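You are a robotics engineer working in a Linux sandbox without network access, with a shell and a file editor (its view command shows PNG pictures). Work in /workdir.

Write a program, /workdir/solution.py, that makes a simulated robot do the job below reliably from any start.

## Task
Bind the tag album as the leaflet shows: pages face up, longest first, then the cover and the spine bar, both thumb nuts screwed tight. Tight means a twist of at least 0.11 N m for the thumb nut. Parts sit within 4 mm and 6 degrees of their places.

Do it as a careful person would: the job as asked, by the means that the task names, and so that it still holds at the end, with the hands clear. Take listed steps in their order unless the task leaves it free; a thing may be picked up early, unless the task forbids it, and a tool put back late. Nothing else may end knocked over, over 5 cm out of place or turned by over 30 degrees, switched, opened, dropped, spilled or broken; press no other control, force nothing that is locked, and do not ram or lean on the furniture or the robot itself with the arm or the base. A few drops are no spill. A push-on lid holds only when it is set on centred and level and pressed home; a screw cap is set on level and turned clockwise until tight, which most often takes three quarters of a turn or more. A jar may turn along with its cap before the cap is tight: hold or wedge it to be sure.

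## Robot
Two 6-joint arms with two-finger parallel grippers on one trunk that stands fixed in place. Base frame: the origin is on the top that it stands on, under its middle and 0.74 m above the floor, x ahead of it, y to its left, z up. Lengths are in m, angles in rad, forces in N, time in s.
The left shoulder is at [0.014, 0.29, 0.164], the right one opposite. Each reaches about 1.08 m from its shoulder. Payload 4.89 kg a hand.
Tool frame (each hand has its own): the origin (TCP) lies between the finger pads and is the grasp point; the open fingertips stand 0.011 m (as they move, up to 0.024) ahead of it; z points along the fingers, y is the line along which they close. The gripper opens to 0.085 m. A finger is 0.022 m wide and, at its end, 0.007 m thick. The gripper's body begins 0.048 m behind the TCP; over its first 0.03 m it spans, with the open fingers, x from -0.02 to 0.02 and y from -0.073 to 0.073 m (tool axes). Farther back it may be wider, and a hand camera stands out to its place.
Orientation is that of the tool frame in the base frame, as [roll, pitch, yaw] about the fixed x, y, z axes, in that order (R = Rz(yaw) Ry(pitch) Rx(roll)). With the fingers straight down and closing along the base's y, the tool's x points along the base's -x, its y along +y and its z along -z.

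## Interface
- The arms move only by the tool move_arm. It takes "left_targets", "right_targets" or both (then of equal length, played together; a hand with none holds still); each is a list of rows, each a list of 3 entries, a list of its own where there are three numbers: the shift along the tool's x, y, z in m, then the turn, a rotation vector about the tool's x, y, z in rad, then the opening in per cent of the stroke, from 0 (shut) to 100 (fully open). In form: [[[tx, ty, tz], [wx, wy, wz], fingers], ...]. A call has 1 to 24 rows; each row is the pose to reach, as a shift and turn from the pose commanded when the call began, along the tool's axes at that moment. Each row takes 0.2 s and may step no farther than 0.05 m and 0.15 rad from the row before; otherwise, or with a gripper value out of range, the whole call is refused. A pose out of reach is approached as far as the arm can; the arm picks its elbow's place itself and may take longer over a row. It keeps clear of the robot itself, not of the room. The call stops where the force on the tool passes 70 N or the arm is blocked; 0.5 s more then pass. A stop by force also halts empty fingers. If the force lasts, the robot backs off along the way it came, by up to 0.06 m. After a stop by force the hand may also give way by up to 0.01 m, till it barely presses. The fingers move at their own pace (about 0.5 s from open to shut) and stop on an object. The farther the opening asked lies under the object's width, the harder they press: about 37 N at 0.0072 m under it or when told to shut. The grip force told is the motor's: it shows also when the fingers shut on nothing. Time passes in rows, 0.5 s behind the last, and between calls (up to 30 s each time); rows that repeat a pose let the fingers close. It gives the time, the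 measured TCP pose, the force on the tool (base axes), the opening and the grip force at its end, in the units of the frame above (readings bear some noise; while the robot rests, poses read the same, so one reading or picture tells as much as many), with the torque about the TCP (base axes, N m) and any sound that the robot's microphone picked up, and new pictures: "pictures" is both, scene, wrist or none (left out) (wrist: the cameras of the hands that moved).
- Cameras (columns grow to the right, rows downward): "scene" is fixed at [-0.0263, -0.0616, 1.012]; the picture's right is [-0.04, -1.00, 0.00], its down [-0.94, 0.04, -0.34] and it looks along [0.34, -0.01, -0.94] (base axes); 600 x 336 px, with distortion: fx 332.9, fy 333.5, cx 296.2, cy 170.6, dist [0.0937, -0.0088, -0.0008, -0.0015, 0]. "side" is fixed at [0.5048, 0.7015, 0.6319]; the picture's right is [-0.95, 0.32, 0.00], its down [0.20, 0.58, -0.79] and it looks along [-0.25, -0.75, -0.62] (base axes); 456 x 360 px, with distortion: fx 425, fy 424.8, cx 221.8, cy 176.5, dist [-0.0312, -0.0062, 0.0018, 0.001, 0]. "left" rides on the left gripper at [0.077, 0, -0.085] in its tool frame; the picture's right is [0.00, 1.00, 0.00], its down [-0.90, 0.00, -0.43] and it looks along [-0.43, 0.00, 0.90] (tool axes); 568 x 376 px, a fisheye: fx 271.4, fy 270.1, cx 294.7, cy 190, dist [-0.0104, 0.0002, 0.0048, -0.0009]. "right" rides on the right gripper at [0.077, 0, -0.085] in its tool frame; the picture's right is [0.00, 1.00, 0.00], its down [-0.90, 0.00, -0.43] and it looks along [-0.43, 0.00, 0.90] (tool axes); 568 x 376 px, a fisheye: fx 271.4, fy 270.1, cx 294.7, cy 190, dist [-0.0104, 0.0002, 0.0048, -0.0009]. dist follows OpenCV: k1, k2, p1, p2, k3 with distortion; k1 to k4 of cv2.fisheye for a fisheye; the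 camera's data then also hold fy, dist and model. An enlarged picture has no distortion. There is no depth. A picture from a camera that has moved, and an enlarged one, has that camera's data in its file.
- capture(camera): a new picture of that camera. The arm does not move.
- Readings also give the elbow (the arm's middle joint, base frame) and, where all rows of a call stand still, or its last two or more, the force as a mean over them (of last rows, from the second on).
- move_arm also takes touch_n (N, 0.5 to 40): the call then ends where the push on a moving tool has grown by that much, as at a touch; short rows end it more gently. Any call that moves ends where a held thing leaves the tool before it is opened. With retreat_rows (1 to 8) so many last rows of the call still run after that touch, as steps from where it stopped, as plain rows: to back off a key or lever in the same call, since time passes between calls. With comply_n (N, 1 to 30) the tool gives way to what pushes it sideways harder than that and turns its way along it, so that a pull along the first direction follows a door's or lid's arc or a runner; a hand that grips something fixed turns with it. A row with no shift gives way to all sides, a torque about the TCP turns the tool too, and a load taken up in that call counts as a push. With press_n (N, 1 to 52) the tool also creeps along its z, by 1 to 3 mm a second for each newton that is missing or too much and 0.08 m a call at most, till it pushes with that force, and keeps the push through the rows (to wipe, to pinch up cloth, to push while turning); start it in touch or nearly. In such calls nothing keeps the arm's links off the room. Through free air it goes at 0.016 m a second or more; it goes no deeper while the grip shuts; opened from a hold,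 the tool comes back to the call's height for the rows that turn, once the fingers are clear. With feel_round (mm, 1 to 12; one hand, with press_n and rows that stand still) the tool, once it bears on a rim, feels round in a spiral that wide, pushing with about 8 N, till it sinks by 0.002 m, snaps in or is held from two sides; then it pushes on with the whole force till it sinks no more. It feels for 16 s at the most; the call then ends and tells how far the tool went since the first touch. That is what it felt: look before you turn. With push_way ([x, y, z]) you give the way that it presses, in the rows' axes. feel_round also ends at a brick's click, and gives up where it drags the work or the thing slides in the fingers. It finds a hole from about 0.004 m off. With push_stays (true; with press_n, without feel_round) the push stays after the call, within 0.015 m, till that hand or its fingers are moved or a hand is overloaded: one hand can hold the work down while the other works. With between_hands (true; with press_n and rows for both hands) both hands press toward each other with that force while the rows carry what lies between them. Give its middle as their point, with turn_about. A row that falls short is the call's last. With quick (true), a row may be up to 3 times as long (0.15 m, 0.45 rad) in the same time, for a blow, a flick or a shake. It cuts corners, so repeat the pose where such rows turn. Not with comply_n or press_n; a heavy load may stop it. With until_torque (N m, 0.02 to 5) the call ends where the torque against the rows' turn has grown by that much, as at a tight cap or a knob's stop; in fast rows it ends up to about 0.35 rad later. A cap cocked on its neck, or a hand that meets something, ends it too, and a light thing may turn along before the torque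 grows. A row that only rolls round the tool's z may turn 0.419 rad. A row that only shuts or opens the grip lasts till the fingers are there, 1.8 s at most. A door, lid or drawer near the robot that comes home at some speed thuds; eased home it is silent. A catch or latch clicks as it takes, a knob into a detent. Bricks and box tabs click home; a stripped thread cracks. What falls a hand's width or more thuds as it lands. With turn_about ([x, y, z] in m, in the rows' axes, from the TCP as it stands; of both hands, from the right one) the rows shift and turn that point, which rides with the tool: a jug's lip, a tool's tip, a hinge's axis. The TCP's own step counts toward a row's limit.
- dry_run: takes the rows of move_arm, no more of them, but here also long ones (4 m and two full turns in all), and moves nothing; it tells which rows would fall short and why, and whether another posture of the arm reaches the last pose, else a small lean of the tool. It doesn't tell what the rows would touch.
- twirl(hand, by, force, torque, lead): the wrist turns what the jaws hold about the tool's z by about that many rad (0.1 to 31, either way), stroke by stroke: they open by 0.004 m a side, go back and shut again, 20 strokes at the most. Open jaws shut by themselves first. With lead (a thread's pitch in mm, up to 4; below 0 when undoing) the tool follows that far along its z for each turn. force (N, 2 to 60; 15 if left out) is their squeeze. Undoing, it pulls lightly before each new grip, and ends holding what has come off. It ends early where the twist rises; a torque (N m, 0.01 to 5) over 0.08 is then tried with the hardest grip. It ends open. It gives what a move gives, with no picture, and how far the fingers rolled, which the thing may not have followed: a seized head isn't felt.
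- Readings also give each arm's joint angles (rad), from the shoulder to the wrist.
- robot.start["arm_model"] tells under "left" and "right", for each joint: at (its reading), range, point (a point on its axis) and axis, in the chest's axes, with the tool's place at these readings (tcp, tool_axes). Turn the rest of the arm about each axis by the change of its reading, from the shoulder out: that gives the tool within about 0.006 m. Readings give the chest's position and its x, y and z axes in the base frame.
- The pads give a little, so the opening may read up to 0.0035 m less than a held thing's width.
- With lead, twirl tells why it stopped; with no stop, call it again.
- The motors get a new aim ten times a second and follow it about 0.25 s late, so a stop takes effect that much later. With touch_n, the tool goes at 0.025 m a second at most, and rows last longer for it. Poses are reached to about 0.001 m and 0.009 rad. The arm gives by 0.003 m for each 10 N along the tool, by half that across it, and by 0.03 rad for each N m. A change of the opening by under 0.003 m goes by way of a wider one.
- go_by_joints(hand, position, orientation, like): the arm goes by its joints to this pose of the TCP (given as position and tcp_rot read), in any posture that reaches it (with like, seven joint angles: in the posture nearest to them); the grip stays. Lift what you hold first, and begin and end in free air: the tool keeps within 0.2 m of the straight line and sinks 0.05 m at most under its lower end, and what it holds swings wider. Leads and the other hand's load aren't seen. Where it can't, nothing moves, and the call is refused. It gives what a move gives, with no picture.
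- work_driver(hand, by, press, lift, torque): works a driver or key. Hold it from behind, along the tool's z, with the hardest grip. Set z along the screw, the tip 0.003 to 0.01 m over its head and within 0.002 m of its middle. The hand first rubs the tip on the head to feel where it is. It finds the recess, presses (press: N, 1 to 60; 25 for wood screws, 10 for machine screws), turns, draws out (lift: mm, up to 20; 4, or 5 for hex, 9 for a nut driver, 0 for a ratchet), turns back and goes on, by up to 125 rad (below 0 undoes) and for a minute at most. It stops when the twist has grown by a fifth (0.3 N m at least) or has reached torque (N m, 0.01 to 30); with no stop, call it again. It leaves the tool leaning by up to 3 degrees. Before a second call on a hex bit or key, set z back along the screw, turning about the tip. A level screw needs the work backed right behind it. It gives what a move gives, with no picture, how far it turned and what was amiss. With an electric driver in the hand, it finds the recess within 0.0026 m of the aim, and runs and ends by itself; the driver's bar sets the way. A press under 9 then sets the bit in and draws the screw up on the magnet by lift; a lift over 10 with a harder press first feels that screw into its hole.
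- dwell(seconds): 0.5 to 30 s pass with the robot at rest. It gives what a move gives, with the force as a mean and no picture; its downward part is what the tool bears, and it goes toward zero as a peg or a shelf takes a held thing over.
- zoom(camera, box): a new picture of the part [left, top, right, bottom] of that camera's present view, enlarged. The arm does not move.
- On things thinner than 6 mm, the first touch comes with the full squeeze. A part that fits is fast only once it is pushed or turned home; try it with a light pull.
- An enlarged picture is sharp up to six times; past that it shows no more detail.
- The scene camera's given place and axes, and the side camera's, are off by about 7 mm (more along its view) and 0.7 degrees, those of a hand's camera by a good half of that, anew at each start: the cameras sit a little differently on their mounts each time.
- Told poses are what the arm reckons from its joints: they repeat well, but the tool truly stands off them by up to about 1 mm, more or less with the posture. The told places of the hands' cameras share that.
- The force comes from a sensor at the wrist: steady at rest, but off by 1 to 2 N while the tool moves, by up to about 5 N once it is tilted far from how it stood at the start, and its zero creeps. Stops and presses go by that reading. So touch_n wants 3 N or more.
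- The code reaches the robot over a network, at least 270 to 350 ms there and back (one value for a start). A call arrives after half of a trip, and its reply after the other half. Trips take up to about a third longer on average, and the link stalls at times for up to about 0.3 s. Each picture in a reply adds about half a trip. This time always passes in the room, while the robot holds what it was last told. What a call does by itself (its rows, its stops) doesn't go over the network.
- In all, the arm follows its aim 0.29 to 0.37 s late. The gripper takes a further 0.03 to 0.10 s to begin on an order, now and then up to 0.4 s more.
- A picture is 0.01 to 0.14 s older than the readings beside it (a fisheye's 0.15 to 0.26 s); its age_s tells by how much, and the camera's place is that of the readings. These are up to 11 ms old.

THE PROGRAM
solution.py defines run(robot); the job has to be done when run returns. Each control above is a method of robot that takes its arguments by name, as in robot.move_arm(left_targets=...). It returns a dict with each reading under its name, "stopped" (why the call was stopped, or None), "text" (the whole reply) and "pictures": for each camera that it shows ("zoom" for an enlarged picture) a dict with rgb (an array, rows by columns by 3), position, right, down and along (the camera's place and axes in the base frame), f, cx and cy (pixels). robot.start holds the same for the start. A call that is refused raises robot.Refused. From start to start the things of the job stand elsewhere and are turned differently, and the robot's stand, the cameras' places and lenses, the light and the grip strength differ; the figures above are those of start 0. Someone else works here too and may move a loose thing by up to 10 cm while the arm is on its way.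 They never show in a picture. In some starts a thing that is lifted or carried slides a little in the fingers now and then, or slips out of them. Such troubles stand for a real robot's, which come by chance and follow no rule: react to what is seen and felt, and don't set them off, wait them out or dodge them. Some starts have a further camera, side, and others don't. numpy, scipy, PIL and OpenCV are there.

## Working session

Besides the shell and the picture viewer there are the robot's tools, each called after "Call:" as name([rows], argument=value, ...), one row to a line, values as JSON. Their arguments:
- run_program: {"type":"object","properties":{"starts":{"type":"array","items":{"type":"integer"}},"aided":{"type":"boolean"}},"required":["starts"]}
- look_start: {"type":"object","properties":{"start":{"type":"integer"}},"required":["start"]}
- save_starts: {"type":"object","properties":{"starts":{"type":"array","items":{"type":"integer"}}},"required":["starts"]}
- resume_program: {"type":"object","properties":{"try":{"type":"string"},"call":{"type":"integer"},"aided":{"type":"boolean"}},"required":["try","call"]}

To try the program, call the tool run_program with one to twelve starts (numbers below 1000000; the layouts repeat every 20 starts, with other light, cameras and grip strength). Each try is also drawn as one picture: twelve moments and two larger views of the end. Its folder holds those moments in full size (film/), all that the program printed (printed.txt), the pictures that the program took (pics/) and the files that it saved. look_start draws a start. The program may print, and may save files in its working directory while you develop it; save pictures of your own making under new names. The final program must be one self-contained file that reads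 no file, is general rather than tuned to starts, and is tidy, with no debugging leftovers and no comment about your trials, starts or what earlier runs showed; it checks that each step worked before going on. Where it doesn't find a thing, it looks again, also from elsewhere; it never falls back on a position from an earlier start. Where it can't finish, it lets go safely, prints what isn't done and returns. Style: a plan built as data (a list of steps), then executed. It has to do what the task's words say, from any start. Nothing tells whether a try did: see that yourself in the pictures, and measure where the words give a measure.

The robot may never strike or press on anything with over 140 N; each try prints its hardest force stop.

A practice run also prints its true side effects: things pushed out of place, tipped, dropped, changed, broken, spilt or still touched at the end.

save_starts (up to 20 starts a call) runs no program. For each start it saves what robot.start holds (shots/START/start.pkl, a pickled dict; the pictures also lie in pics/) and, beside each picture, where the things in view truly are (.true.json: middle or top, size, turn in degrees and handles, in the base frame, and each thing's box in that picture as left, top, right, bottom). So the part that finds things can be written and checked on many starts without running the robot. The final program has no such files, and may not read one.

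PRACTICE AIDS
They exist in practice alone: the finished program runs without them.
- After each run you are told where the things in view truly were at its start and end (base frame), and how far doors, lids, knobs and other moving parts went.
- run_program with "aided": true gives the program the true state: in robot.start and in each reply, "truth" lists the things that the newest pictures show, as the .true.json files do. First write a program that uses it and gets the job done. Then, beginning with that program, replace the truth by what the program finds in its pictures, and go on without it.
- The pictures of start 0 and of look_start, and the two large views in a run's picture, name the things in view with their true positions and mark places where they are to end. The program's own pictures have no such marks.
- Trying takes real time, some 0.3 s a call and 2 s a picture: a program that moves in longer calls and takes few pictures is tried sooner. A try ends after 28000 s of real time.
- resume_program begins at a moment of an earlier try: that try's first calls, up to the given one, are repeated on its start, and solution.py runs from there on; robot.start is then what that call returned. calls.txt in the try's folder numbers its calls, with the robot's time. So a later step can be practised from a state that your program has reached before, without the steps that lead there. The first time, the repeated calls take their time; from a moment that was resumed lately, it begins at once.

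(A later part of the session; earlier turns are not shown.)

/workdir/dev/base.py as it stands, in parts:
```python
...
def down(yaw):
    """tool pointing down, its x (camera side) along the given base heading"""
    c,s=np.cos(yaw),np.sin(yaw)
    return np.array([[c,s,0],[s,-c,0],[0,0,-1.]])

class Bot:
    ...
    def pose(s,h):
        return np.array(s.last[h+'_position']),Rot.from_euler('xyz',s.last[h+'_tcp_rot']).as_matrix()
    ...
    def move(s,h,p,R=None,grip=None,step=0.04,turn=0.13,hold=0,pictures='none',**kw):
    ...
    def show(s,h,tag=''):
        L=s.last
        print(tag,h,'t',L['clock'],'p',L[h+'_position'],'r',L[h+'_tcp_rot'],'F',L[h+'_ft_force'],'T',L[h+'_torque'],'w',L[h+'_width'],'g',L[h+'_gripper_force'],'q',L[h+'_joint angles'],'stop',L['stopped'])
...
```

Call:
run_program(starts=[0], aided=true)

```text
start 0: the program ran to its end; ended at 61 s after 51 calls; force stops 0; side effects: none; picture: runs/004_start0/film.png
truly, at the start (base frame, m): album page middle [0.205, -0.17, 0.019], turned -90.0 degrees; album page middle [0.305, 0.26, 0.019], turned -90.0 degrees; album page middle [0.405, -0.17, 0.019], turned -90.0 degrees; album page middle [0.205, 0.26, 0.019], turned -90.0 degrees; album page middle [0.305, -0.17, 0.019], turned -90.0 degrees; album page middle [0.405, 0.26, 0.019], turned -90.0 degrees; album cover middle [0.39, 0.045, 0.019], turned -90.0 degrees; spine bar middle [0.195, 0.095, 0.019], turned 0.0 degrees; thumb nut middle [0.057, 0.08, 0.007], turned 95.0 degrees; thumb nut middle [0.221, -0.05, 0.015], turned 7.0 degrees; tag album leaflet middle [0.57, 0.045, 0.133], turned -90.0 degrees; orange paper pad middle [0.585, -0.47, 0.013], turned -89.0 degrees; green paper pad middle [0.585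, -0.3, 0.008], turned -89.0 degrees; white paper pad middle [0.585, 0.39, 0.015], turned -91.0 degrees; tag album board middle [0.305, 0.045, 0.009], turned -90.0 degrees; album back middle [0.275, 0.045, 0.031], turned -90.0 degrees
truly, at the end (base frame, m): album page middle [0.205, -0.17, 0.019], turned -90.0 degrees; album page middle [0.305, 0.26, 0.019], turned -90.0 degrees; album page middle [0.405, -0.17, 0.019], turned -90.0 degrees; album page middle [0.205, 0.26, 0.019], turned -90.0 degrees; album page middle [0.305, -0.17, 0.019], turned -90.0 degrees; album page middle [0.405, 0.26, 0.019], turned -90.0 degrees; album cover middle [0.39, 0.045, 0.019], turned -90.0 degrees; spine bar middle [0.195, 0.095, 0.019], turned 0.0 degrees; thumb nut middle [0.057, 0.08, 0.007], turned 95.0 degrees; thumb nut middle [0.221, -0.05, 0.015], turned 7.0 degrees; tag album board middle [0.305, 0.045, 0.009], turned -90.0 degrees; album back middle [0.276, 0.045, 0.031], turned -90.0 degrees; tag album leaflet middle [0.57, 0.045, 0.133], turned -90.0 degrees; green paper pad middle [0.585, -0.3, 0.008], turned -89.0 degrees; blue paper pad middle [0.585, 0.56, 0.011], turned -91.0 degrees; white paper pad middle [0.585, 0.39, 0.015], turned -91.0 degrees
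ar posture reaches the last pose from here; it does with the tool turned by [0.0, -0.262, 0.0] rad about the base axes)", 'right hand would fall short': "row 2 (row 2: the arm would meet the robot's body; short by 0.007 m and 0.0 rad; no clear posture reaches the last pose from here; it does with the tool turned by [0.0, -0.262, 0.0] rad about the base axes)", 'truth': [{'name': 'album page', 'centre': [0.205, -0.17, 0.019], 'size': [0.16, 0.056, 0.004], 'yaw': -90.0, 'tilt': 0, 'foot_top_z': [0.017, 0.021]}, {'name': 'album page', 'centre': [0.305, 0.26, 0.019], 'size': [0.15, 0.056, 0.004], 'yaw': -90.0, 'tilt': 0, 'foot_top_z': [0.017, 0.021]}, {'name': 'album page', 'centre': [0.405, -0.17, 0.019], 'size': [0.14, 0.056, 0.004], 'yaw': -90.0, 'tilt': 0, 'foot_top_z': [0.017, 0.021]}, {'name': 'album page', 'centre': [0.205, 0.26, 0.019], 'size': [0.13, 0.056, 0.004], 'yaw': -90.0, 'tilt': 0, 'foot_top_z': [0.017, 0.021]}, {'name': 'album page', 'centre': [0.305, -0.17, 0.019], 'size': [0.12, 0.056, 0.004], 'yaw': -90.0, 'tilt': 0, 'foot_top_z': [0.017, 0.021]}, {'name': 'album page', 'centre': [0.405, 0.26, 0.019], 'size': [0.11, 0.056, 0.004], 'yaw': -90.0, 'tilt': 0, 'foot_top_z': [0.017, 0.021]}, {'name': 'album cover', 'centre': [0.39, 0.045, 0.019], 'size': [0.1, 0.056, 0.004], 'yaw': -90.0, 'tilt': 0, 'foot_top_z': [0.017, 0.021]}, {'name': 'spine bar', 'centre': [0.195, 0.095, 0.019], 'size': [0.02, 0.056, 0.004], 'yaw': 0.0, 'tilt': 0, 'foot_top_z': [0.017, 0.021]}, {'name': 'thumb nut', 'centre': [0.057, 0.08, 0.007], 'size': [0.018, 0.018, 0.014], 'yaw': 95.0, 'tilt': 0, 'foot_top_z': [0.0, 0.014]}, {'name': 'thumb nut', 'centre': [0.221, -0.05, 0.015], 'size': [0.018, 0.018, 0.014], 'yaw': 7.0, 'tilt': 0, 'foot_top_z': [0.008, 0.022]}, {'name': 'tag album board',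 'centre': [0.305, 0.045, 0.009], 'size': [0.8, 0.32, 0.017], 'yaw': -90.0, 'tilt': 0, 'foot_top_z': [0.0, 0.017]}, {'name': 'album back', 'centre': [0.276, 0.045, 0.031], 'size': [0.17, 0.056, 0.046], 'yaw': -90.0, 'tilt': 0, 'foot_top_z': [0.008, 0.054]}, {'name': 'tag album leaflet', 'centre': [0.57, 0.045, 0.133], 'size': [0.42, 0.193, 0.265], 'yaw': -90.0, 'tilt': 0, 'foot_top_z': [0.0, 0.265]}, {'name': 'green paper pad', 'centre': [0.585, -0.3, 0.008], 'size': [0.105, 0.148, 0.016], 'yaw': -89.0, 'tilt': 0, 'foot_top_z': [0.0, 0.016]}, {'name': 'white paper pad', 'centre': [0.585, 0.39, 0.015], 'size': [0.105, 0.148, 0.03], 'yaw': -91.0, 'tilt': 0, 'foot_top_z': [0.0, 0.03]}]}
```

```bash
cd /workdir; grep -E "touch|dwell|^ (left|right)" runs/004_start0/printed.txt | cut -c1-190; grep -E "^0\.[0-9]+ " runs/004_start0/printed.txt | sed -E "s/, 'truth'.*//" | sed -E "s/'text': .*, '(right hand)/'\1/" | cut -c1-330; sed -n 4,28p runs/004_start0/printed.txt | cut -c1-200 | grep -v "^right_\|^left_"
```

```text
 left t 5.0 p [0.4196, 0.4996, 0.3497] r [-3.138, 0.002, -3.141] F [-0.1, -0.4, 1.0] T [0.09, -0.02, 0.0] w 0.0853 g 0.0 q [-0.593, -0.356, 0.0, 1.852, 1.496, 1.566, -0.593] stop None
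 right t 12.8 p [0.3397, -0.0492, 0.06] r [-3.136, -0.005, 1.567] F [0.1, 0.0, 0.3] T [-0.01, -0.01, 0.03] w 0.0853 g 0.0 q [0.627, 0.168, 0.0, 2.203, 2.368, 1.564, 2.203] stop None
touch 100 right t 17.3 p [0.3402, -0.05, 0.0249] r [3.14, 0.002, 1.569] F [-0.3, 0.4, 1.0] T [-0.05, 0.0, 0.04] w 0.0853 g 0.6 q [0.632, 0.246, 0.0, 2.232, 2.48, 1.574, 2.204] stop stopped i
  dwell right t 18.6 p [0.3402, -0.05, 0.025] r [3.138, 0.002, 1.569] F [-0.2, 0.5, 0.7] T [-0.08, 0.02, 0.03] w 0.0853 g 0.0 q [0.632, 0.246, 0.0, 2.234, 2.482, 1.574, 2.204] stop None
touch 80 right t 22.7 p [0.3404, -0.0495, 0.0305] r [-3.14, 0.0, 1.571] F [-0.2, 0.0, 0.8] T [-0.01, -0.05, 0.02] w 0.0685 g 0.1 q [0.63, 0.234, 0.0, 2.227, 2.459, 1.569, 2.199] stop stopped
  dwell right t 24.1 p [0.3404, -0.0505, 0.031] r [-3.142, 0.0, 1.572] F [-0.2, 0.4, 0.1] T [-0.04, -0.03, 0.0] w 0.0685 g 0.1 q [0.628, 0.232, 0.0, 2.231, 2.461, 1.571, 2.197] stop None
touch 66 right t 27.9 p [0.3401, -0.0498, 0.0328] r [-3.14, 0.0, 1.572] F [0.1, 0.1, 0.7] T [-0.02, -0.01, 0.0] w 0.0564 g 0.1 q [0.63, 0.229, 0.0, 2.227, 2.454, 1.569, 2.199] stop stopped i
  dwell right t 29.2 p [0.34, -0.0498, 0.0328] r [-3.14, 0.0, 1.572] F [0.1, 0.1, 0.2] T [0.0, -0.01, -0.01] w 0.0564 g 0.0 q [0.63, 0.227, 0.0, 2.227, 2.454, 1.569, 2.199] stop None
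touch 45 right t 33.2 p [0.3401, -0.0496, 0.0309] r [-3.14, 0.0, 1.572] F [-0.2, -0.3, 0.7] T [0.03, -0.04, 0.01] w 0.0384 g 0.1 q [0.63, 0.232, 0.0, 2.229, 2.461, 1.571, 2.199] stop stopped
  dwell right t 34.6 p [0.3401, -0.0497, 0.0309] r [-3.14, 0.0, 1.572] F [-0.1, -0.4, 0.5] T [0.06, -0.04, 0.01] w 0.0384 g 0.1 q [0.63, 0.232, 0.0, 2.229, 2.461, 1.571, 2.199] stop None
touch 31 right t 38.5 p [0.3398, -0.0498, 0.0319] r [-3.142, 0.0, 1.572] F [-0.7, -0.3, 0.6] T [0.07, -0.1, 0.03] w 0.0264 g 0.0 q [0.63, 0.229, 0.0, 2.229, 2.457, 1.571, 2.199] stop stopped
  dwell right t 39.9 p [0.3398, -0.0499, 0.0319] r [-3.142, 0.0, 1.572] F [-0.2, -0.4, 0.6] T [0.07, -0.06, 0.03] w 0.0264 g 0.5 q [0.63, 0.229, 0.0, 2.229, 2.457, 1.571, 2.199] stop None
touch 21 right t 43.7 p [0.3402, -0.0499, 0.0321] r [-3.141, 0.0, 1.564] F [-0.3, 0.5, 0.8] T [-0.1, -0.04, 0.02] w 0.0183 g 0.1 q [0.63, 0.229, 0.0, 2.227, 2.456, 1.571, 2.208] stop stopped
  dwell right t 45.0 p [0.3402, -0.05, 0.0321] r [-3.141, 0.0, 1.564] F [0.0, 0.5, 0.8] T [-0.1, 0.0, 0.03] w 0.0183 g 0.1 q [0.63, 0.229, 0.0, 2.227, 2.456, 1.571, 2.208] stop None
touch 0 right t 48.9 p [0.3399, -0.0501, 0.0321] r [-3.142, 0.0, 1.572] F [-0.2, 0.4, 0.8] T [-0.07, -0.08, 0.02] w 0.0 g 27.3 q [0.63, 0.229, 0.0, 2.229, 2.457, 1.571, 2.199] stop stopped i
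  dwell right t 50.3 p [0.3399, -0.0501, 0.0321] r [-3.142, 0.0, 1.572] F [-0.1, 0.0, 0.7] T [-0.03, -0.04, 0.02] w 0.0 g 27.5 q [0.63, 0.229, 0.0, 2.229, 2.457, 1.571, 2.199] stop None
0.057 0.08 0 {'stopped': None, 'right hand would fall short': 'row 1, 2 (row 1: joint 6 at its end (1 is at the shoulder); short by 0.195 m and 0.96 rad; another posture of the arm reaches the last pose)'
0.057 0.08 1.5707963267948966 {'stopped': None, 'text': 'every row is in reach', 'every row is in reach': ''
0.057 0.08 3.141592653589793 {'stopped': None, 'text': 'every row is in reach', 'every row is in reach': ''
0.057 0.08 -1.5707963267948966 {'stopped': None, 'text': 'every row is in reach', 'every row is in reach': ''
0.089 0.009 0 {'stopped': None, 'right hand would fall short': 'row 1, 2 (row 1: joint 6 at its end (1 is at the shoulder); short by 0.155 m and 0.908 rad; another posture of the arm reaches the last pose)'
0.089 0.009 1.5707963267948966 {'stopped': None, 'right hand would fall short': "row 2 (row 2: the arm would meet the robot's body; short by 0.047 m and 0.0 rad; no clear posture reaches the last pose from here)"
0.089 0.009 3.141592653589793 {'stopped': None, 'right hand would fall short': "row 2 (row 2: the arm would meet the robot's body; short by 0.085 m and 0.0 rad; no clear posture reaches the last pose from here; it does with the tool turned by [-0.192, 0.192, 0.0] rad about the base axes)"
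0.089 0.009 -1.5707963267948966 {'stopped': None, 'right hand would fall short': "row 2 (row 2: the arm would meet the robot's body; short by 0.047 m and 0.0 rad; no clear posture reaches the last pose from here)"
0.087 0.062 0 {'stopped': None, 'right hand would fall short': 'row 1, 2 (row 1: joint 6 at its end (1 is at the shoulder); short by 0.171 m and 0.942 rad; another posture of the arm reaches the last pose)'
0.087 0.062 1.5707963267948966 {'stopped': None, 'text': 'every row is in reach', 'every row is in reach': ''
0.087 0.062 3.141592653589793 {'stopped': None, 'text': 'every row is in reach', 'every row is in reach': ''
0.087 0.062 -1.5707963267948966 {'stopped': None, 'text': 'every row is in reach', 'every row is in reach': ''
0.205 0.31 0 {'stopped': None, 'right hand would fall short': 'row 1, 2 (row 1: joint 6 at its end (1 is at the shoulder); short by 0.243 m and 0.977 rad; no clear posture reaches the last pose from here)'
0.205 0.31 1.5707963267948966 {'stopped': None, 'right hand would fall short': 'row 1, 2 (row 1: the arm would meet the other arm; short by 0.107 m and 0.0 rad; no clear posture reaches the last pose from here)'
0.205 0.31 3.141592653589793 {'stopped': None, 'right hand would fall short': 'row 1, 2 (row 1: the arm would meet the other arm; short by 0.15 m and 0.611 rad; no clear posture reaches the last pose from here)'
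0.205 0.31 -1.5707963267948966 {'stopped': None, 'right hand would fall short': 'row 1, 2 (row 1: the arm would meet the other arm; short by 0.119 m and 0.96 rad; no clear posture reaches the last pose from here)'
0.455 0.31 0 {'stopped': None, 'right hand would fall short': 'row 1, 2 (row 1: joint 6 at its end (1 is at the shoulder); short by 0.211 m and 0.873 rad; another posture of the arm reaches the last pose)'
0.455 0.31 1.5707963267948966 {'stopped': None, 'text': 'every row is in reach', 'every row is in reach': ''
0.455 0.31 3.141592653589793 {'stopped': None, 'text': 'every row is in reach', 'every row is in reach': ''
0.455 0.31 -1.5707963267948966 {'stopped': None, 'text': 'every row is in reach', 'every row is in reach': ''
0.205 -0.22 0 {'stopped': None, 'right hand would fall short': 'row 1, 2 (row 1: joint 6 at its end (1 is at the shoulder); short by 0.082 m and 0.593 rad; no clear posture reaches the last pose from here; it does with the tool turned by [0.262, 0.0, 0.0] rad about the base axes)'
0.205 -0.22 1.5707963267948966 {'stopped': None, 'right hand would fall short': "row 2 (row 2: the arm would meet the robot's body; short by 0.007 m and 0.0 rad; no clear posture reaches the last pose from here; it does with the tool turned by [0.0, 0.262, 0.0] rad about the base axes)"
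0.205 -0.22 3.141592653589793 {'stopped': None, 'right hand would fall short': "row 2 (row 2: the arm would meet the robot's body; short by 0.007 m and 0.0 rad; no clear posture reaches the last pose from here; it does with the tool turned by [-0.262, 0.0, 0.0] rad about the base axes)"
0.205 -0.22 -1.5707963267948966 {'stopped': None, 'right hand would fall short': "row 2 (row 2: the arm would meet the robot's body; short by 0.007 m and 0.0 rad; no clear posture reaches the last pose from here; it does with the tool turned by [0.0, -0.262, 0.0] rad about the base axes)"
clock: 17.3
right joints allow a turn about the tool's z of: [0.698, -5.236]
chest position: [0.0001, 0.0001, 0.164]
chest axes: [[1.0, 0.0, 0.0], [0.0, 1.0, 0.0], [0.0, 0.0, 1.0]]
stopped in row 9 (right hand): the force on the tool changed by as much as was asked; the commanded pose now lies on the row's line, as far along as the tool got
  dwell right t 18.6 p [0.3402, -0.05, 0.025] r [3.138, 0.002, 1.569] F [-0.2, 0.5, 0.7] T [-0.08, 0.02, 0.03] w 0.0853 g 0.0 q [0.632, 0.246, 0.0, 2.234, 2.482, 1.574, 2.204] stop None
touch 80 right t 22.7 p [0.3404, -0.0495, 0.0305] r [-3.14, 0.0, 1.571] F [-0.2, 0.0, 0.8] T [-0.01, -0.05, 0.02] w 0.0685 g 0.1 q [0.63, 0.234, 0.0, 2.227, 2.459, 1.569, 2.199] stop stopped in row 7 
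  dwell right t 24.1 p [0.3404, -0.0505, 0.031] r [-3.142, 0.0, 1.572] F [-0.2, 0.4, 0.1] T [-0.04, -0.03, 0.0] w 0.0685 g 0.1 q [0.628, 0.232, 0.0, 2.231, 2.461, 1.571, 2.197] stop None
touch 66 right t 27.9 p [0.3401, -0.0498, 0.0328] r [-3.14, 0.0, 1.572] F [0.1, 0.1, 0.7] T [-0.02, -0.01, 0.0] w 0.0564 g 0.1 q [0.63, 0.229, 0.0, 2.227, 2.454, 1.569, 2.199] stop stopped in row 6 (r
```

```bash
cd /workdir; cat dev/base.py > solution.py; cat >> solution.py <<'EOF'

def run(robot):
    b=Bot(robot)
    p,R=b.pose('left')
    b.move('left',[p[0],p[1],0.35])
    h='right'
    p,R=b.pose(h)
    b.move(h,[p[0],p[1],0.35]); b.move(h,[0.35,-0.1,0.3]); 
    D=down(np.pi*0.75)
    b.move(h,[0.3,-0.05,0.15],D); b.show(h)
    for park in [(0.40,0.30,0.45),(0.45,0.30,0.55),(0.5,0.42,0.45),(0.35,0.2,0.6),(0.65,0.42,0.42),(0.7,0.3,0.4),(0.45,0.2,0.52),(0.36,0.42,0.52)]:
      b.move('left',park); b.show('left',str(park)); print(b.last['left_elbow'])
      for x,y,yaws in [(0.205,0.31,[90]),(0.205,0.29,[90]),(0.205,0.26,[90]),(0.255,0.31,[90]),(0.305,0.31,[90]),(0.455,0.31,[90]),(0.199,0.327,[90,225,270,315]),(0.131,0.177,[90,270])]:
       for yaw in yaws:
        p0,R0=b.pose(h)
        a=np.radians(yaw)
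        rows=[[list(R0.T@(np.array([0.3,0.1,0.15])-p0)),list(Rot.from_matrix(R0.T@down(a)).as_rotvec()),80]]+[[list(R0.T@(np.array([x,y,z])-p0)),list(Rot.from_matrix(R0.T@down(a)).as_rotvec()),80] for z in (0.08,0.028)]
        r=robot.dry_run(right_targets=rows); print('   ',x,y,yaw,r['text'][:170].replace('right hand would fall short',''))
    for x,y in [(0.089,0.009),(0.096,-0.005),(0.087,0.062),(0.057,0.08)]:
       for yaw in (100,135,180,225,270,315,350):
        p0,R0=b.pose(h)
        a=np.radians(yaw)
        w=Rot.from_matrix(R0.T@down(a)).as_rotvec() if yaw<300 else np.array([0,0,-(a-np.pi*.75)])
        rows=[[list(R0.T@(np.array([0.25,0.0,0.15])-p0)),list(w/2),50],[list(R0.T@(np.array([0.25,0.0,0.15])-p0)),list(w),50]]+[[list(R0.T@(np.array([x,y,z])-p0)),list(w),50] for z in (0.08,0.026)]
        r=robot.dry_run(right_targets=rows); print('   ',x,y,yaw,r['text'][:270].replace('right hand would fall short',''))
EOF
```

```text
(no output)
```

Call:
run_program(starts=[0])

```text
start 0: the program ran to its end; ended at 72 s after 136 calls; force stops 1, the hardest at 72 N; side effects: none; picture: runs/005_start0/film.png
truly, at the start (base frame, m): album page middle [0.205, -0.17, 0.019], turned -90.0 degrees; album page middle [0.305, 0.26, 0.019], turned -90.0 degrees; album page middle [0.405, -0.17, 0.019], turned -90.0 degrees; album page middle [0.205, 0.26, 0.019], turned -90.0 degrees; album page middle [0.305, -0.17, 0.019], turned -90.0 degrees; album page middle [0.405, 0.26, 0.019], turned -90.0 degrees; album cover middle [0.39, 0.045, 0.019], turned -90.0 degrees; spine bar middle [0.195, 0.095, 0.019], turned 0.0 degrees; thumb nut middle [0.057, 0.08, 0.007], turned 95.0 degrees; thumb nut middle [0.221, -0.05, 0.015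], turned 7.0 degrees; tag album leaflet middle [0.57, 0.045, 0.133], turned -90.0 degrees; orange paper pad middle [0.585, -0.47, 0.013], turned -89.0 degrees; green paper pad middle [0.585, -0.3, 0.008], turned -89.0 degrees; white paper pad middle [0.585, 0.39, 0.015], turned -91.0 degrees; tag album board middle [0.305, 0.045, 0.009], turned -90.0 degrees; album back middle [0.275, 0.045, 0.031], turned -90.0 degrees
truly, at the end (base frame, m): album page middle [0.205, -0.17, 0.019], turned -90.0 degrees; album page middle [0.305, 0.26, 0.019], turned -90.0 degrees; album page middle [0.405, -0.17, 0.019], turned -90.0 degrees; album page middle [0.205, 0.26, 0.019], turned -90.0 degrees; album page middle [0.305, -0.17, 0.019], turned -90.0 degrees; album page middle [0.405, 0.26, 0.019], turned -90.0 degrees; album cover middle [0.39, 0.045, 0.019], turned -90.0 degrees; spine bar middle [0.195, 0.095, 0.019], turned 0.0 degrees; thumb nut middle [0.057, 0.08, 0.007], turned 95.0 degrees; thumb nut middle [0.221, -0.05, 0.015], turned 7.0 degrees; album back middle [0.275, 0.045, 0.031], turned -90.0 degrees; tag album board middle [0.305, 0.045, 0.009], turned -90.0 degrees; tag album leaflet middle [0.57, 0.045, 0.133], turned -90.0 degrees; green paper pad middle [0.585, -0.3, 0.008], turned -89.0 degrees
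hort by 0.036 m and 0.0 rad; no clear posture reaches the last pose from here)
    0.089 0.009 350 every row is in reach
    0.096 -0.005 100 : row 4 (row 4: the arm would meet the robot's body; short by 0.041 m and 0.0 rad; no clear posture reaches the last pose from here)
    0.096 -0.005 135 every row is in reach
    0.096 -0.005 180 : row 4 (row 4: the arm would meet the robot's body; short by 0.051 m and 0.0 rad; no clear posture reaches the last pose from here; it does with the tool turned by [-0.192, 0.192, 0.0] rad about the base axes)
    0.096 -0.005 225 every row is in reach
    0.096 -0.005 270 : row 4 (row 4: the arm would meet the robot's body; short by 0.041 m and 0.0 rad; no clear posture reaches the last pose from here)
    0.096 -0.005 315 every row is in reach
    0.096 -0.005 350 every row is in reach
    0.087 0.062 100 every row is in reach
    0.087 0.062 135 : row 4 (row 4: the arm would meet the robot's body; short by 0.03 m and 0.0 rad; no clear posture reaches the last pose from here; it does with the tool turned by [-0.367, 0.367, 0.0] rad about the base axes)
    0.087 0.062 180 every row is in reach
    0.087 0.062 225 : row 4 (row 4: the arm would meet the robot's body; short by 0.009 m and 0.0 rad; no clear posture reaches the last pose from here; it does with the tool turned by [-0.262, 0.0, 0.0] rad about the base axes)
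    0.087 0.062 270 every row is in reach
    0.087 0.062 315 : row 4 (row 4: the arm would meet the robot's body; short by 0.03 m and 0.0 rad; no clear posture reaches the last pose from here; it does with the tool turned by [-0.367, 0.367, 0.0] rad about the base axes)
    0.087 0.062 350 every row is in reach
    0.057 0.08 100 every row is in reach
    0.057 0.08 135 : row 4 (row 4: the arm would meet the robot's body; short by 0.043 m and 0.0 rad; no clear posture reaches the last pose from here)
    0.057 0.08 180 every row is in reach
    0.057 0.08 225 : row 3, 4 (row 3: the arm would meet the robot's body; short by 0.012 m and 0.0 rad; no clear posture reaches the last pose from here; it does with the tool turned by [-0.262, 0.0, 0.0] rad about the base axes)
    0.057 0.08 270 every row is in reach
    0.057 0.08 315 : row 4 (row 4: the arm would meet the robot's body; short by 0.044 m and 0.0 rad; no clear posture reaches the last pose from here)
    0.057 0.08 350 : row 4 (row 4: the arm would meet the robot's body; short by 0.036 m and 0.0 rad; no clear posture reaches the last pose from here)
```

```bash
cd /workdir; cut -c1-230 runs/005_start0/printed.txt | sed -E 's/; no clear posture reaches the last pose from here//; s/the arm would meet//g' | head -125 | grep -v "every row"
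```

```text
 right t 7.7 p [0.2999, -0.05, 0.1496] r [3.138, -0.005, 2.353] F [-0.2, -0.4, 0.4] T [0.06, -0.04, 0.02] w 0.0853 g 0.2 q [0.684, -0.047, 0.0, 2.145, 2.1, 1.566, 1.471] stop None
(0.4, 0.3, 0.45) left t 10.6 p [0.3999, 0.3005, 0.4501] r [-3.14, 0.002, -3.14] F [-0.4, -0.2, 0.3] T [0.04, -0.05, 0.0] w 0.0853 g 0.0 q [-0.044, -0.328, 0.0, 1.573, 1.246, 1.569, -0.044] stop None
[-0.0771, 0.4072, 0.566]
    0.205 0.31 90 : row 2, 3 (row 2:  the other arm; short by 0.051 m and 0.0 rad; it does wi
    0.205 0.29 90 : row 2, 3 (row 2:  the other arm; short by 0.043 m and 0.0 rad; it does wi
    0.205 0.26 90 : row 2, 3 (row 2:  the other arm; short by 0.026 m and 0.0 rad; it does wi
    0.199 0.327 90 : row 2, 3 (row 2:  the other arm; short by 0.069 m and 0.0 rad; it does wi
    0.199 0.327 225 : row 2, 3 (row 2:  the other arm; short by 0.034 m and 0.0 rad; it does wi
    0.199 0.327 270 : row 2, 3 (row 2:  the other arm; short by 0.069 m and 0.0 rad; it does wi
    0.199 0.327 315 : row 1, 2, 3 (row 1: joint 6 at its end (1 is at the shoulder); short by 0.08 m and 1.676 rad; another posture of the arm reaches the last pos
    0.131 0.177 90 : row 2, 3 (row 2:  the other arm; short by 0.031 m and 0.0 rad; it does wi
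    0.131 0.177 270 : row 2, 3 (row 2:  the other arm; short by 0.015 m and 0.0 rad; it does wi
(0.45, 0.3, 0.55) left t 16.6 p [0.4497, 0.2992, 0.5502] r [3.141, 0.002, -3.141] F [-0.4, 0.0, 0.8] T [0.0, -0.04, 0.0] w 0.0853 g 0.0 q [-0.035, -0.113, 0.0, 1.131, 1.019, 1.571, -0.033] stop None
[0.012, 0.4109, 0.5859]
    0.205 0.31 90 : row 2, 3 (row 2:  the other arm; short by 0.045 m and 0.0 rad; it does wi
    0.205 0.29 90 : row 2, 3 (row 2:  the other arm; short by 0.039 m and 0.0 rad; it does wi
    0.205 0.26 90 : row 2, 3 (row 2:  the other arm; short by 0.023 m and 0.0 rad; it does wi
    0.199 0.327 90 : row 2, 3 (row 2:  the other arm; short by 0.062 m and 0.0 rad; it does wi
    0.199 0.327 225 : row 2, 3 (row 2:  the other arm; short by 0.031 m and 0.0 rad; it does wi
    0.199 0.327 270 : row 2, 3 (row 2:  the other arm; short by 0.062 m and 0.0 rad; it does wi
    0.199 0.327 315 : row 1, 2, 3 (row 1: joint 6 at its end (1 is at the shoulder); short by 0.08 m and 1.676 rad; another posture of the arm reaches the last pos
    0.131 0.177 90 : row 2, 3 (row 2:  the other arm; short by 0.029 m and 0.0 rad; it does wi
    0.131 0.177 270 : row 2, 3 (row 2:  the other arm; short by 0.014 m and 0.0 rad; it does wi
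(0.5, 0.42, 0.45) left t 22.9 p [0.5007, 0.4198, 0.4497] r [-3.138, -0.002, -3.141] F [-0.3, 0.0, 0.7] T [0.0, -0.05, 0.01] w 0.0853 g 0.0 q [-0.311, -0.134, 0.0, 1.429, 1.292, 1.569, -0.309] stop None
[0.008, 0.3959, 0.5851]
    0.205 0.31 90 : row 2, 3 (row 2:  the other arm; short by 0.096 m and 0.0 rad)
    0.205 0.29 90 : row 2, 3 (row 2:  the other arm; short by 0.08 m and 0.0 rad)
    0.205 0.26 90 : row 2, 3 (row 2:  the other arm; short by 0.056 m and 0.0 rad; it does wi
    0.255 0.31 90 : row 2 (row 2:  the other arm; short by 0.017 m and 0.0 rad; another posture of the arm reaches the last pose)
    0.199 0.327 90 : row 2, 3 (row 2:  the other arm; short by 0.114 m and 0.0 rad)
    0.199 0.327 225 : row 2, 3 (row 2:  the other arm; short by 0.118 m and 0.0 rad; it does wi
    0.199 0.327 270 : row 2, 3 (row 2:  the other arm; short by 0.114 m and 0.0 rad)
    0.199 0.327 315 : row 1, 2, 3 (row 1: joint 6 at its end (1 is at the shoulder); short by 0.08 m and 1.676 rad; no clear posture reaches the last pose from her
    0.131 0.177 90 : row 2, 3 (row 2:  the other arm; short by 0.062 m and 0.0 rad; it does wi
    0.131 0.177 270 : row 2, 3 (row 2:  the other arm; short by 0.037 m and 0.0 rad; it does wi
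(0.35, 0.2, 0.6) left t 29.8 p [0.3491, 0.1998, 0.5984] r [3.138, 0.004, 3.141] F [-0.7, -0.3, 0.0] T [0.05, -0.08, -0.01] w 0.0853 g 0.1 q [0.276, -0.141, 0.0, 1.002, 0.862, 1.574, 0.276] stop None
[0.001, 0.4289, 0.585]
    0.199 0.327 90 : row 3 (row 3:  the robot's body; short by 0.011 m and 0.0 rad; it does wi
    0.199 0.327 225 : row 3 (row 3:  the robot's body; short by 0.014 m and 0.0 rad; it does wi
    0.199 0.327 270 : row 3 (row 3:  the robot's body; short by 0.011 m and 0.0 rad; it does wi
    0.199 0.327 315 : row 1, 2, 3 (row 1: joint 6 at its end (1 is at the shoulder); short by 0.08 m and 1.676 rad; another posture of the arm reaches the last pos
(0.65, 0.42, 0.42) left t 37.4 p [0.6479, 0.4191, 0.4179] r [3.138, 0.014, 3.14] F [-9.7, -4.5, 0.0] T [0.32, -0.81, -0.11] w 0.0853 g 0.0 q [-0.229, 0.201, 0.0, 1.169, 1.386, 1.571, -0.23] stop None
[0.1439, 0.4321, 0.58]
    0.205 0.31 90 : row 2, 3 (row 2:  the other arm; short by 0.087 m and 0.0 rad; it does wi
    0.205 0.29 90 : row 2, 3 (row 2:  the other arm; short by 0.073 m and 0.0 rad; it does wi
    0.205 0.26 90 : row 2, 3 (row 2:  the other arm; short by 0.05 m and 0.0 rad; it does wit
    0.199 0.327 90 : row 2, 3 (row 2:  the other arm; short by 0.106 m and 0.0 rad; it does wi
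    0.199 0.327 225 : row 2, 3 (row 2:  the other arm; short by 0.097 m and 0.0 rad; it does wi
    0.199 0.327 270 : row 2, 3 (row 2:  the other arm; short by 0.105 m and 0.0 rad; it does wi
    0.199 0.327 315 : row 1, 2, 3 (row 1: joint 6 at its end (1 is at the shoulder); short by 0.08 m and 1.676 rad; no clear posture reaches the last pose from her
    0.131 0.177 90 : row 2, 3 (row 2:  the other arm; short by 0.067 m and 0.0 rad; it does wi
    0.131 0.177 270 : row 2, 3 (row 2:  the other arm; short by 0.04 m and 0.0 rad; it does wit
(0.7, 0.3, 0.4) left t 43.1 p [0.6552, 0.4012, 0.4155] r [-3.093, 0.096, -3.122] F [-4.3, 1.9, -0.6] T [-0.17, -0.32, -0.02] w 0.0853 g 0.0 q [-0.223, 0.162, 0.0, 1.243, 1.491, 1.504, -0.202] stop stopped in row 3 (left hand): the
[0.1291, 0.4278, 0.5831]
    0.205 0.31 90 : row 2, 3 (row 2:  the other arm; short by 0.084 m and 0.0 rad; it does wi
    0.205 0.29 90 : row 2, 3 (row 2:  the other arm; short by 0.07 m and 0.0 rad; it does wit
    0.205 0.26 90 : row 2, 3 (row 2:  the other arm; short by 0.048 m and 0.0 rad; it does wi
    0.199 0.327 90 : row 2, 3 (row 2:  the other arm; short by 0.102 m and 0.0 rad; it does wi
    0.199 0.327 225 : row 2, 3 (row 2:  the other arm; short by 0.089 m and 0.0 rad; it does wi
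    0.199 0.327 270 : row 2, 3 (row 2:  the other arm; short by 0.102 m and 0.0 rad; it does wi
    0.199 0.327 315 : row 1, 2, 3 (row 1: joint 6 at its end (1 is at the shoulder); short by 0.08 m and 1.676 rad; no clear posture reaches the last pose from her
    0.131 0.177 90 : row 2, 3 (row 2:  the other arm; short by 0.064 m and 0.0 rad; it does wi
    0.131 0.177 270 : row 2, 3 (row 2:  the other arm; short by 0.037 m and 0.0 rad; it does wi
(0.45, 0.2, 0.52) left t 50.1 p [0.4505, 0.1985, 0.5226] r [-3.11, 0.075, -3.124] F [0.1, 1.3, -0.1] T [-0.15, 0.02, -0.01] w 0.0853 g 0.0 q [0.204, -0.106, 0.0, 1.23, 1.204, 1.557, 0.222] stop None
[0.0139, 0.4221, 0.5871]
    0.199 0.327 90 : row 3 (row 3:  the robot's body; short by 0.009 m and 0.0 rad; it does wi
    0.199 0.327 225 : row 3 (row 3:  the robot's body; short by 0.013 m and 0.0 rad; it does wi
    0.199 0.327 270 : row 3 (row 3:  the robot's body; short by 0.01 m and 0.0 rad; it does wit
    0.199 0.327 315 : row 1, 2, 3 (row 1: joint 6 at its end (1 is at the shoulder); short by 0.08 m and 1.676 rad; another posture of the arm reaches the last pos
(0.36, 0.42, 0.52) left t 56.7 p [0.3605, 0.4194, 0.5193] r [-3.103, 0.075, -3.124] F [-0.5, 0.2, 0.2] T [0.01, -0.08, 0.01] w 0.0853 g 0.2 q [-0.525, -0.447, 0.0, 1.456, 1.058, 1.501, -0.508] stop None
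[-0.0951, 0.3219, 0.5471]
    0.205 0.31 90 : row 2, 3 (row 2:  the other arm; short by 0.105 m and 0.0 rad)
    0.205 0.29 90 : row 2, 3 (row 2:  the other arm; short by 0.087 m and 0.0 rad)
    0.205 0.26 90 : row 2, 3 (row 2:  the other arm; short by 0.061 m and 0.0 rad)
    0.255 0.31 90 : row 2, 3 (row 2:  the other arm; short by 0.075 m and 0.0 rad; it does wi
    0.199 0.327 90 : row 2, 3 (row 2:  the other arm; short by 0.122 m and 0.0 rad)
    0.199 0.327 225 : row 2, 3 (row 2:  the other arm; short by 0.141 m and 0.0 rad)
    0.199 0.327 270 : row 2, 3 (row 2:  the other arm; short by 0.122 m and 0.0 rad)
    0.199 0.327 315 : row 1, 2, 3 (row 1: joint 6 at its end (1 is at the shoulder); short by 0.08 m and 1.676 rad; no clear posture reaches the last pose from her
    0.131 0.177 90 : row 2, 3 (row 2:  the other arm; short by 0.076 m and 0.0 rad; it does wi
    0.131 0.177 270 : row 2, 3 (row 2:  the other arm; short by 0.045 m and 0.0 rad; it does wi
    0.089 0.009 100 : row 4 (row 4:  the robot's body; short by 0.05 m and 0.0 rad)
    0.089 0.009 135 : row 4 (row 4:  the robot's body; short by 0.036 m and 0.0 rad)
    0.089 0.009 180 : row 3, 4 (row 3:  the robot's body; short by 0.008 m and 0.0 rad; it does with the tool turned by [-0.192, 0.192, 0.0] rad about the base ax
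    0.089 0.009 270 : row 4 (row 4:  the robot's body; short by 0.051 m and 0.0 rad)
    0.089 0.009 315 : row 4 (row 4:  the robot's body; short by 0.036 m and 0.0 rad)
    0.096 -0.005 100 : row 4 (row 4:  the robot's body; short by 0.041 m and 0.0 rad)
    0.096 -0.005 180 : row 4 (row 4:  the robot's body; short by 0.051 m and 0.0 rad; it does with the tool turned by [-0.192, 0.192, 0.0] rad about the base axes
    0.096 -0.005 270 : row 4 (row 4:  the robot's body; short by 0.041 m and 0.0 rad)
```

View /workdir/runs/005_start0/film.png

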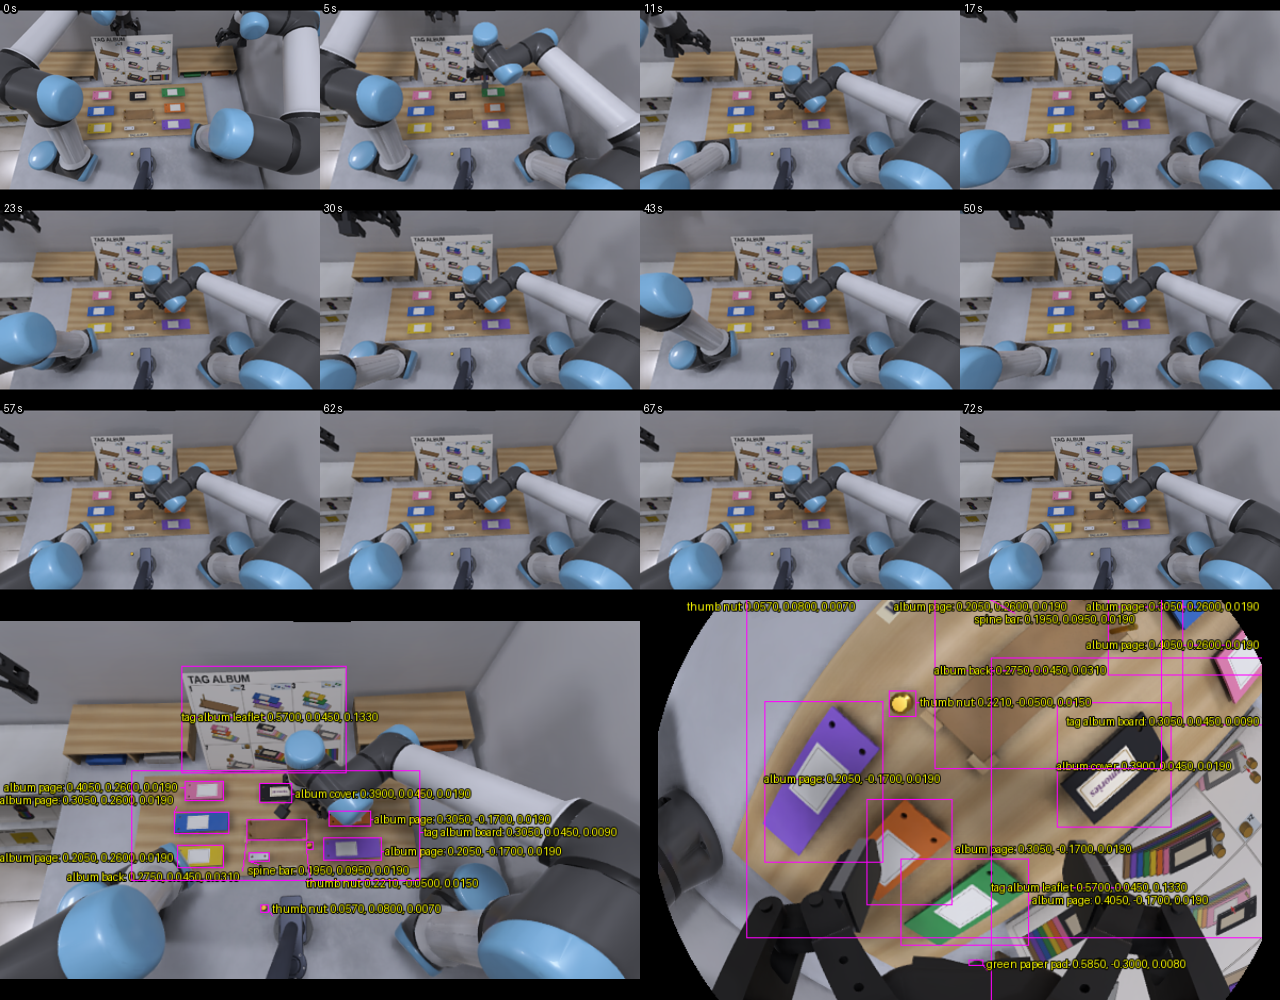

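```bash
cd /workdir; cat > dev/base.py <<'EOF'
import numpy as np, cv2, pickle
from scipy.spatial.transform import Rotation as Rot

def down(yaw):
    """tool pointing down, its x (camera side) along the given base heading"""
    c,s=np.cos(yaw),np.sin(yaw)
    return np.array([[c,s,0],[s,-c,0],[0,0,-1.]])
def tip(w): return np.sqrt(0.0572**2-(w/2-0.0053)**2)-0.033
def proj(p,X):
    M=np.array([p['right'],p['down'],p['along']]); c=(np.asarray(X,float)-p['position'])@M.T
    k=p['dist']; r=np.hypot(c[...,0],c[...,1])+1e-12; t=np.arctan2(r,c[...,2]); td=t*(1+k[0]*t**2+k[1]*t**4+k[2]*t**6+k[3]*t**8)
    return np.stack([p['cx']+p['f']*c[...,0]*td/r,p['cy']+p['fy']*c[...,1]*td/r],-1)

class Bot:
    def __init__(s,robot):
        s.r=robot; s.last=dict(robot.start); s.grip={'left':100,'right':100}; s.n=0
    def pose(s,h):
        return np.array(s.last[h+'_position']),Rot.from_euler('xyz',s.last[h+'_tcp_rot']).as_matrix()
    def take(s,rep):
        s.last.update(rep); return rep
    def rows(s,h,p,R,grip,step=0.04,turn=0.13):
        p0,R0=s.pose(h)
        d=R0.T@(np.array(p)-p0); w=Rot.from_matrix(R0.T@R).as_rotvec()
        n=int(max(1,np.ceil(np.linalg.norm(d)/step),np.ceil(np.linalg.norm(w)/turn)))
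        return [[list(map(float,d*k/n)),list(map(float,w*k/n)),float(grip)] for k in range(1,n+1)]
    def move(s,h,p,R=None,grip=None,step=0.04,turn=0.13,hold=0,pictures='none',**kw):
        if R is None: R=s.pose(h)[1]
        if grip is not None: s.grip[h]=grip
        while True:
            rows=s.rows(h,p,R,s.grip[h],step,turn)
            rows+= [rows[-1]]*hold
            if len(rows)<=24: break
            rep=s.take(s.r.move_arm(**{h+'_targets':rows[:min(24,len(rows)//2)]},pictures='none',**kw))
            if rep['stopped']: return rep
        return s.take(s.r.move_arm(**{h+'_targets':rows},pictures=pictures,**kw))
    def fingers(s,h,w,n=3):
        s.grip[h]=float(np.clip(w/0.085*100,0,100))
        return s.take(s.r.move_arm(**{h+'_targets':[[[0,0,0],[0,0,0],s.grip[h]]]*n},pictures='none'))
    def settle(s,h,p,R,n=3):
        for k in range(n+1):
            q,Q=s.pose(h)
            e=np.linalg.norm((q-p)[:2]); a=np.linalg.norm(Rot.from_matrix(Q.T@R).as_rotvec())
            print('   err',np.round((q-p)*1e3,2),np.round(Rot.from_matrix(Q.T@R).as_rotvec()*1e3,1))
            if (e<0.00025 and a<0.003) or k==n: break
            s.move(h,p,R,hold=1)
    def zoom(s,h,X,half):
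        p0,R0=s.pose(h); c=dict(s.r.start['pictures'][h]); q0=np.array(s.r.start[h+'_position']); Q0=Rot.from_euler('xyz',s.r.start[h+'_tcp_rot']).as_matrix()
        D=R0@Q0.T
        for k in ('right','down','along'): c[k]=D@c[k]
        c['position']=p0+D@(c['position']-q0)
        u,v=proj(c,X); r=half/np.linalg.norm(X-c['position'])*c['f']
        box=[int(max(0,u-r)),int(max(0,v-r)),int(min(568,u+r)),int(min(376,v+r))]
        return s.r.zoom(camera=h,box=box)
    def show(s,h,tag=''):
        L=s.last
        print(tag,h,'t',L['clock'],'p',L[h+'_position'],'r',L[h+'_tcp_rot'],'F',L[h+'_ft_force'],'T',L[h+'_torque'],'w',L[h+'_width'],'g',L[h+'_gripper_force'],'stop',(L['stopped'] or '')[:70])
    def extra(s,r):
        print('      >>',[l for l in r['text'].split('\n') if not l.startswith(('left_','right_','chest','clock'))])
EOF
cat dev/base.py > solution.py; cat >> solution.py <<'EOF'

def run(robot):
    b=Bot(robot)
    T=robot.start['truth']
    back=np.array([t for t in T if t['name']=='tag album board'][0]['centre'])+[-0.03,0,0]
    post=np.array([back[0],back[1]+0.073,0.054])
    p,R=b.pose('left')
    b.move('left',[p[0]-0.03,p[1],0.35],down(np.pi)); b.move('left',[0.45,0.2,0.52],down(np.pi))
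    h='right'
    p,R=b.pose(h)
    b.move(h,[0.35,-0.15,0.3],down(np.pi)); 
    D=down(np.pi/2)
    b.move(h,[0.3,-0.05,0.15],D)
    b.move(h,post+[0,-0.06,0.03],D,hold=1); b.zoom(h,post,0.035)
    parts=sorted([t for t in T if t['name'] in('album page','album cover')],key=lambda t:-t['size'][0])+[t for t in T if t['name']=='spine bar']
    for i,t in enumerate(parts):
        c=np.array(t['centre']); L=t['size'][0]; bar=t['name']=='spine bar'
        G=down(np.pi) if bar else D
        off=0 if bar else L/2-0.012
        b.move(h,[c[0],c[1],0.09],G,grip=76,hold=1); b.zoom(h,c+[0,0.01,0],0.04 if bar else L/2+0.015)
        zg=0.013+tip(0.056)
        b.move(h,[c[0],c[1],zg+0.015],G); b.settle(h,np.array([c[0],c[1],zg+0.015]),G,1)
        b.move(h,[c[0],c[1],zg],G,step=0.005,touch_n=5); b.show(h,'at page')
        r=b.fingers(h,0.056-(0.003,0.004,0.005,0.0072,0.004,0.004,0.004,0.004)[i]); b.show(h,'gripped'); b.extra(r)
        b.move(h,[c[0],c[1],0.085],G); b.show(h,'lifted')
        tgt=np.array([post[0],post[1]-off,zg+0.042])
        b.move(h,[tgt[0],tgt[1]-0.02,0.085],D)
        b.move(h,tgt+[0,-0.02,0],D,hold=1);  b.zoom(h,post+[0,-0.025,0],0.045)
        b.move(h,tgt,D); b.settle(h,tgt,D); b.zoom(h,post,0.035)
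        seat=0.012+0.004*i
        r=b.move(h,[tgt[0],tgt[1],zg-0.017+seat+0.002],D,step=0.004,touch_n=4); b.show(h,f'down (seat at {zg-0.017+seat:.4f})'); b.extra(r)
        r=b.fingers(h,0.066); b.extra(r)
        b.move(h,[tgt[0],tgt[1],0.09],D,hold=1); r=b.zoom(h,post+[0,-0.03,-0.02],0.06)
        print([(t['name'],t['centre'],t['yaw'],t['tilt']) for t in r['truth'] if abs(t['centre'][0]-post[0])<0.02 and abs(t['centre'][1]-post[1])<0.1])
EOF
```

```text
(no output)
```

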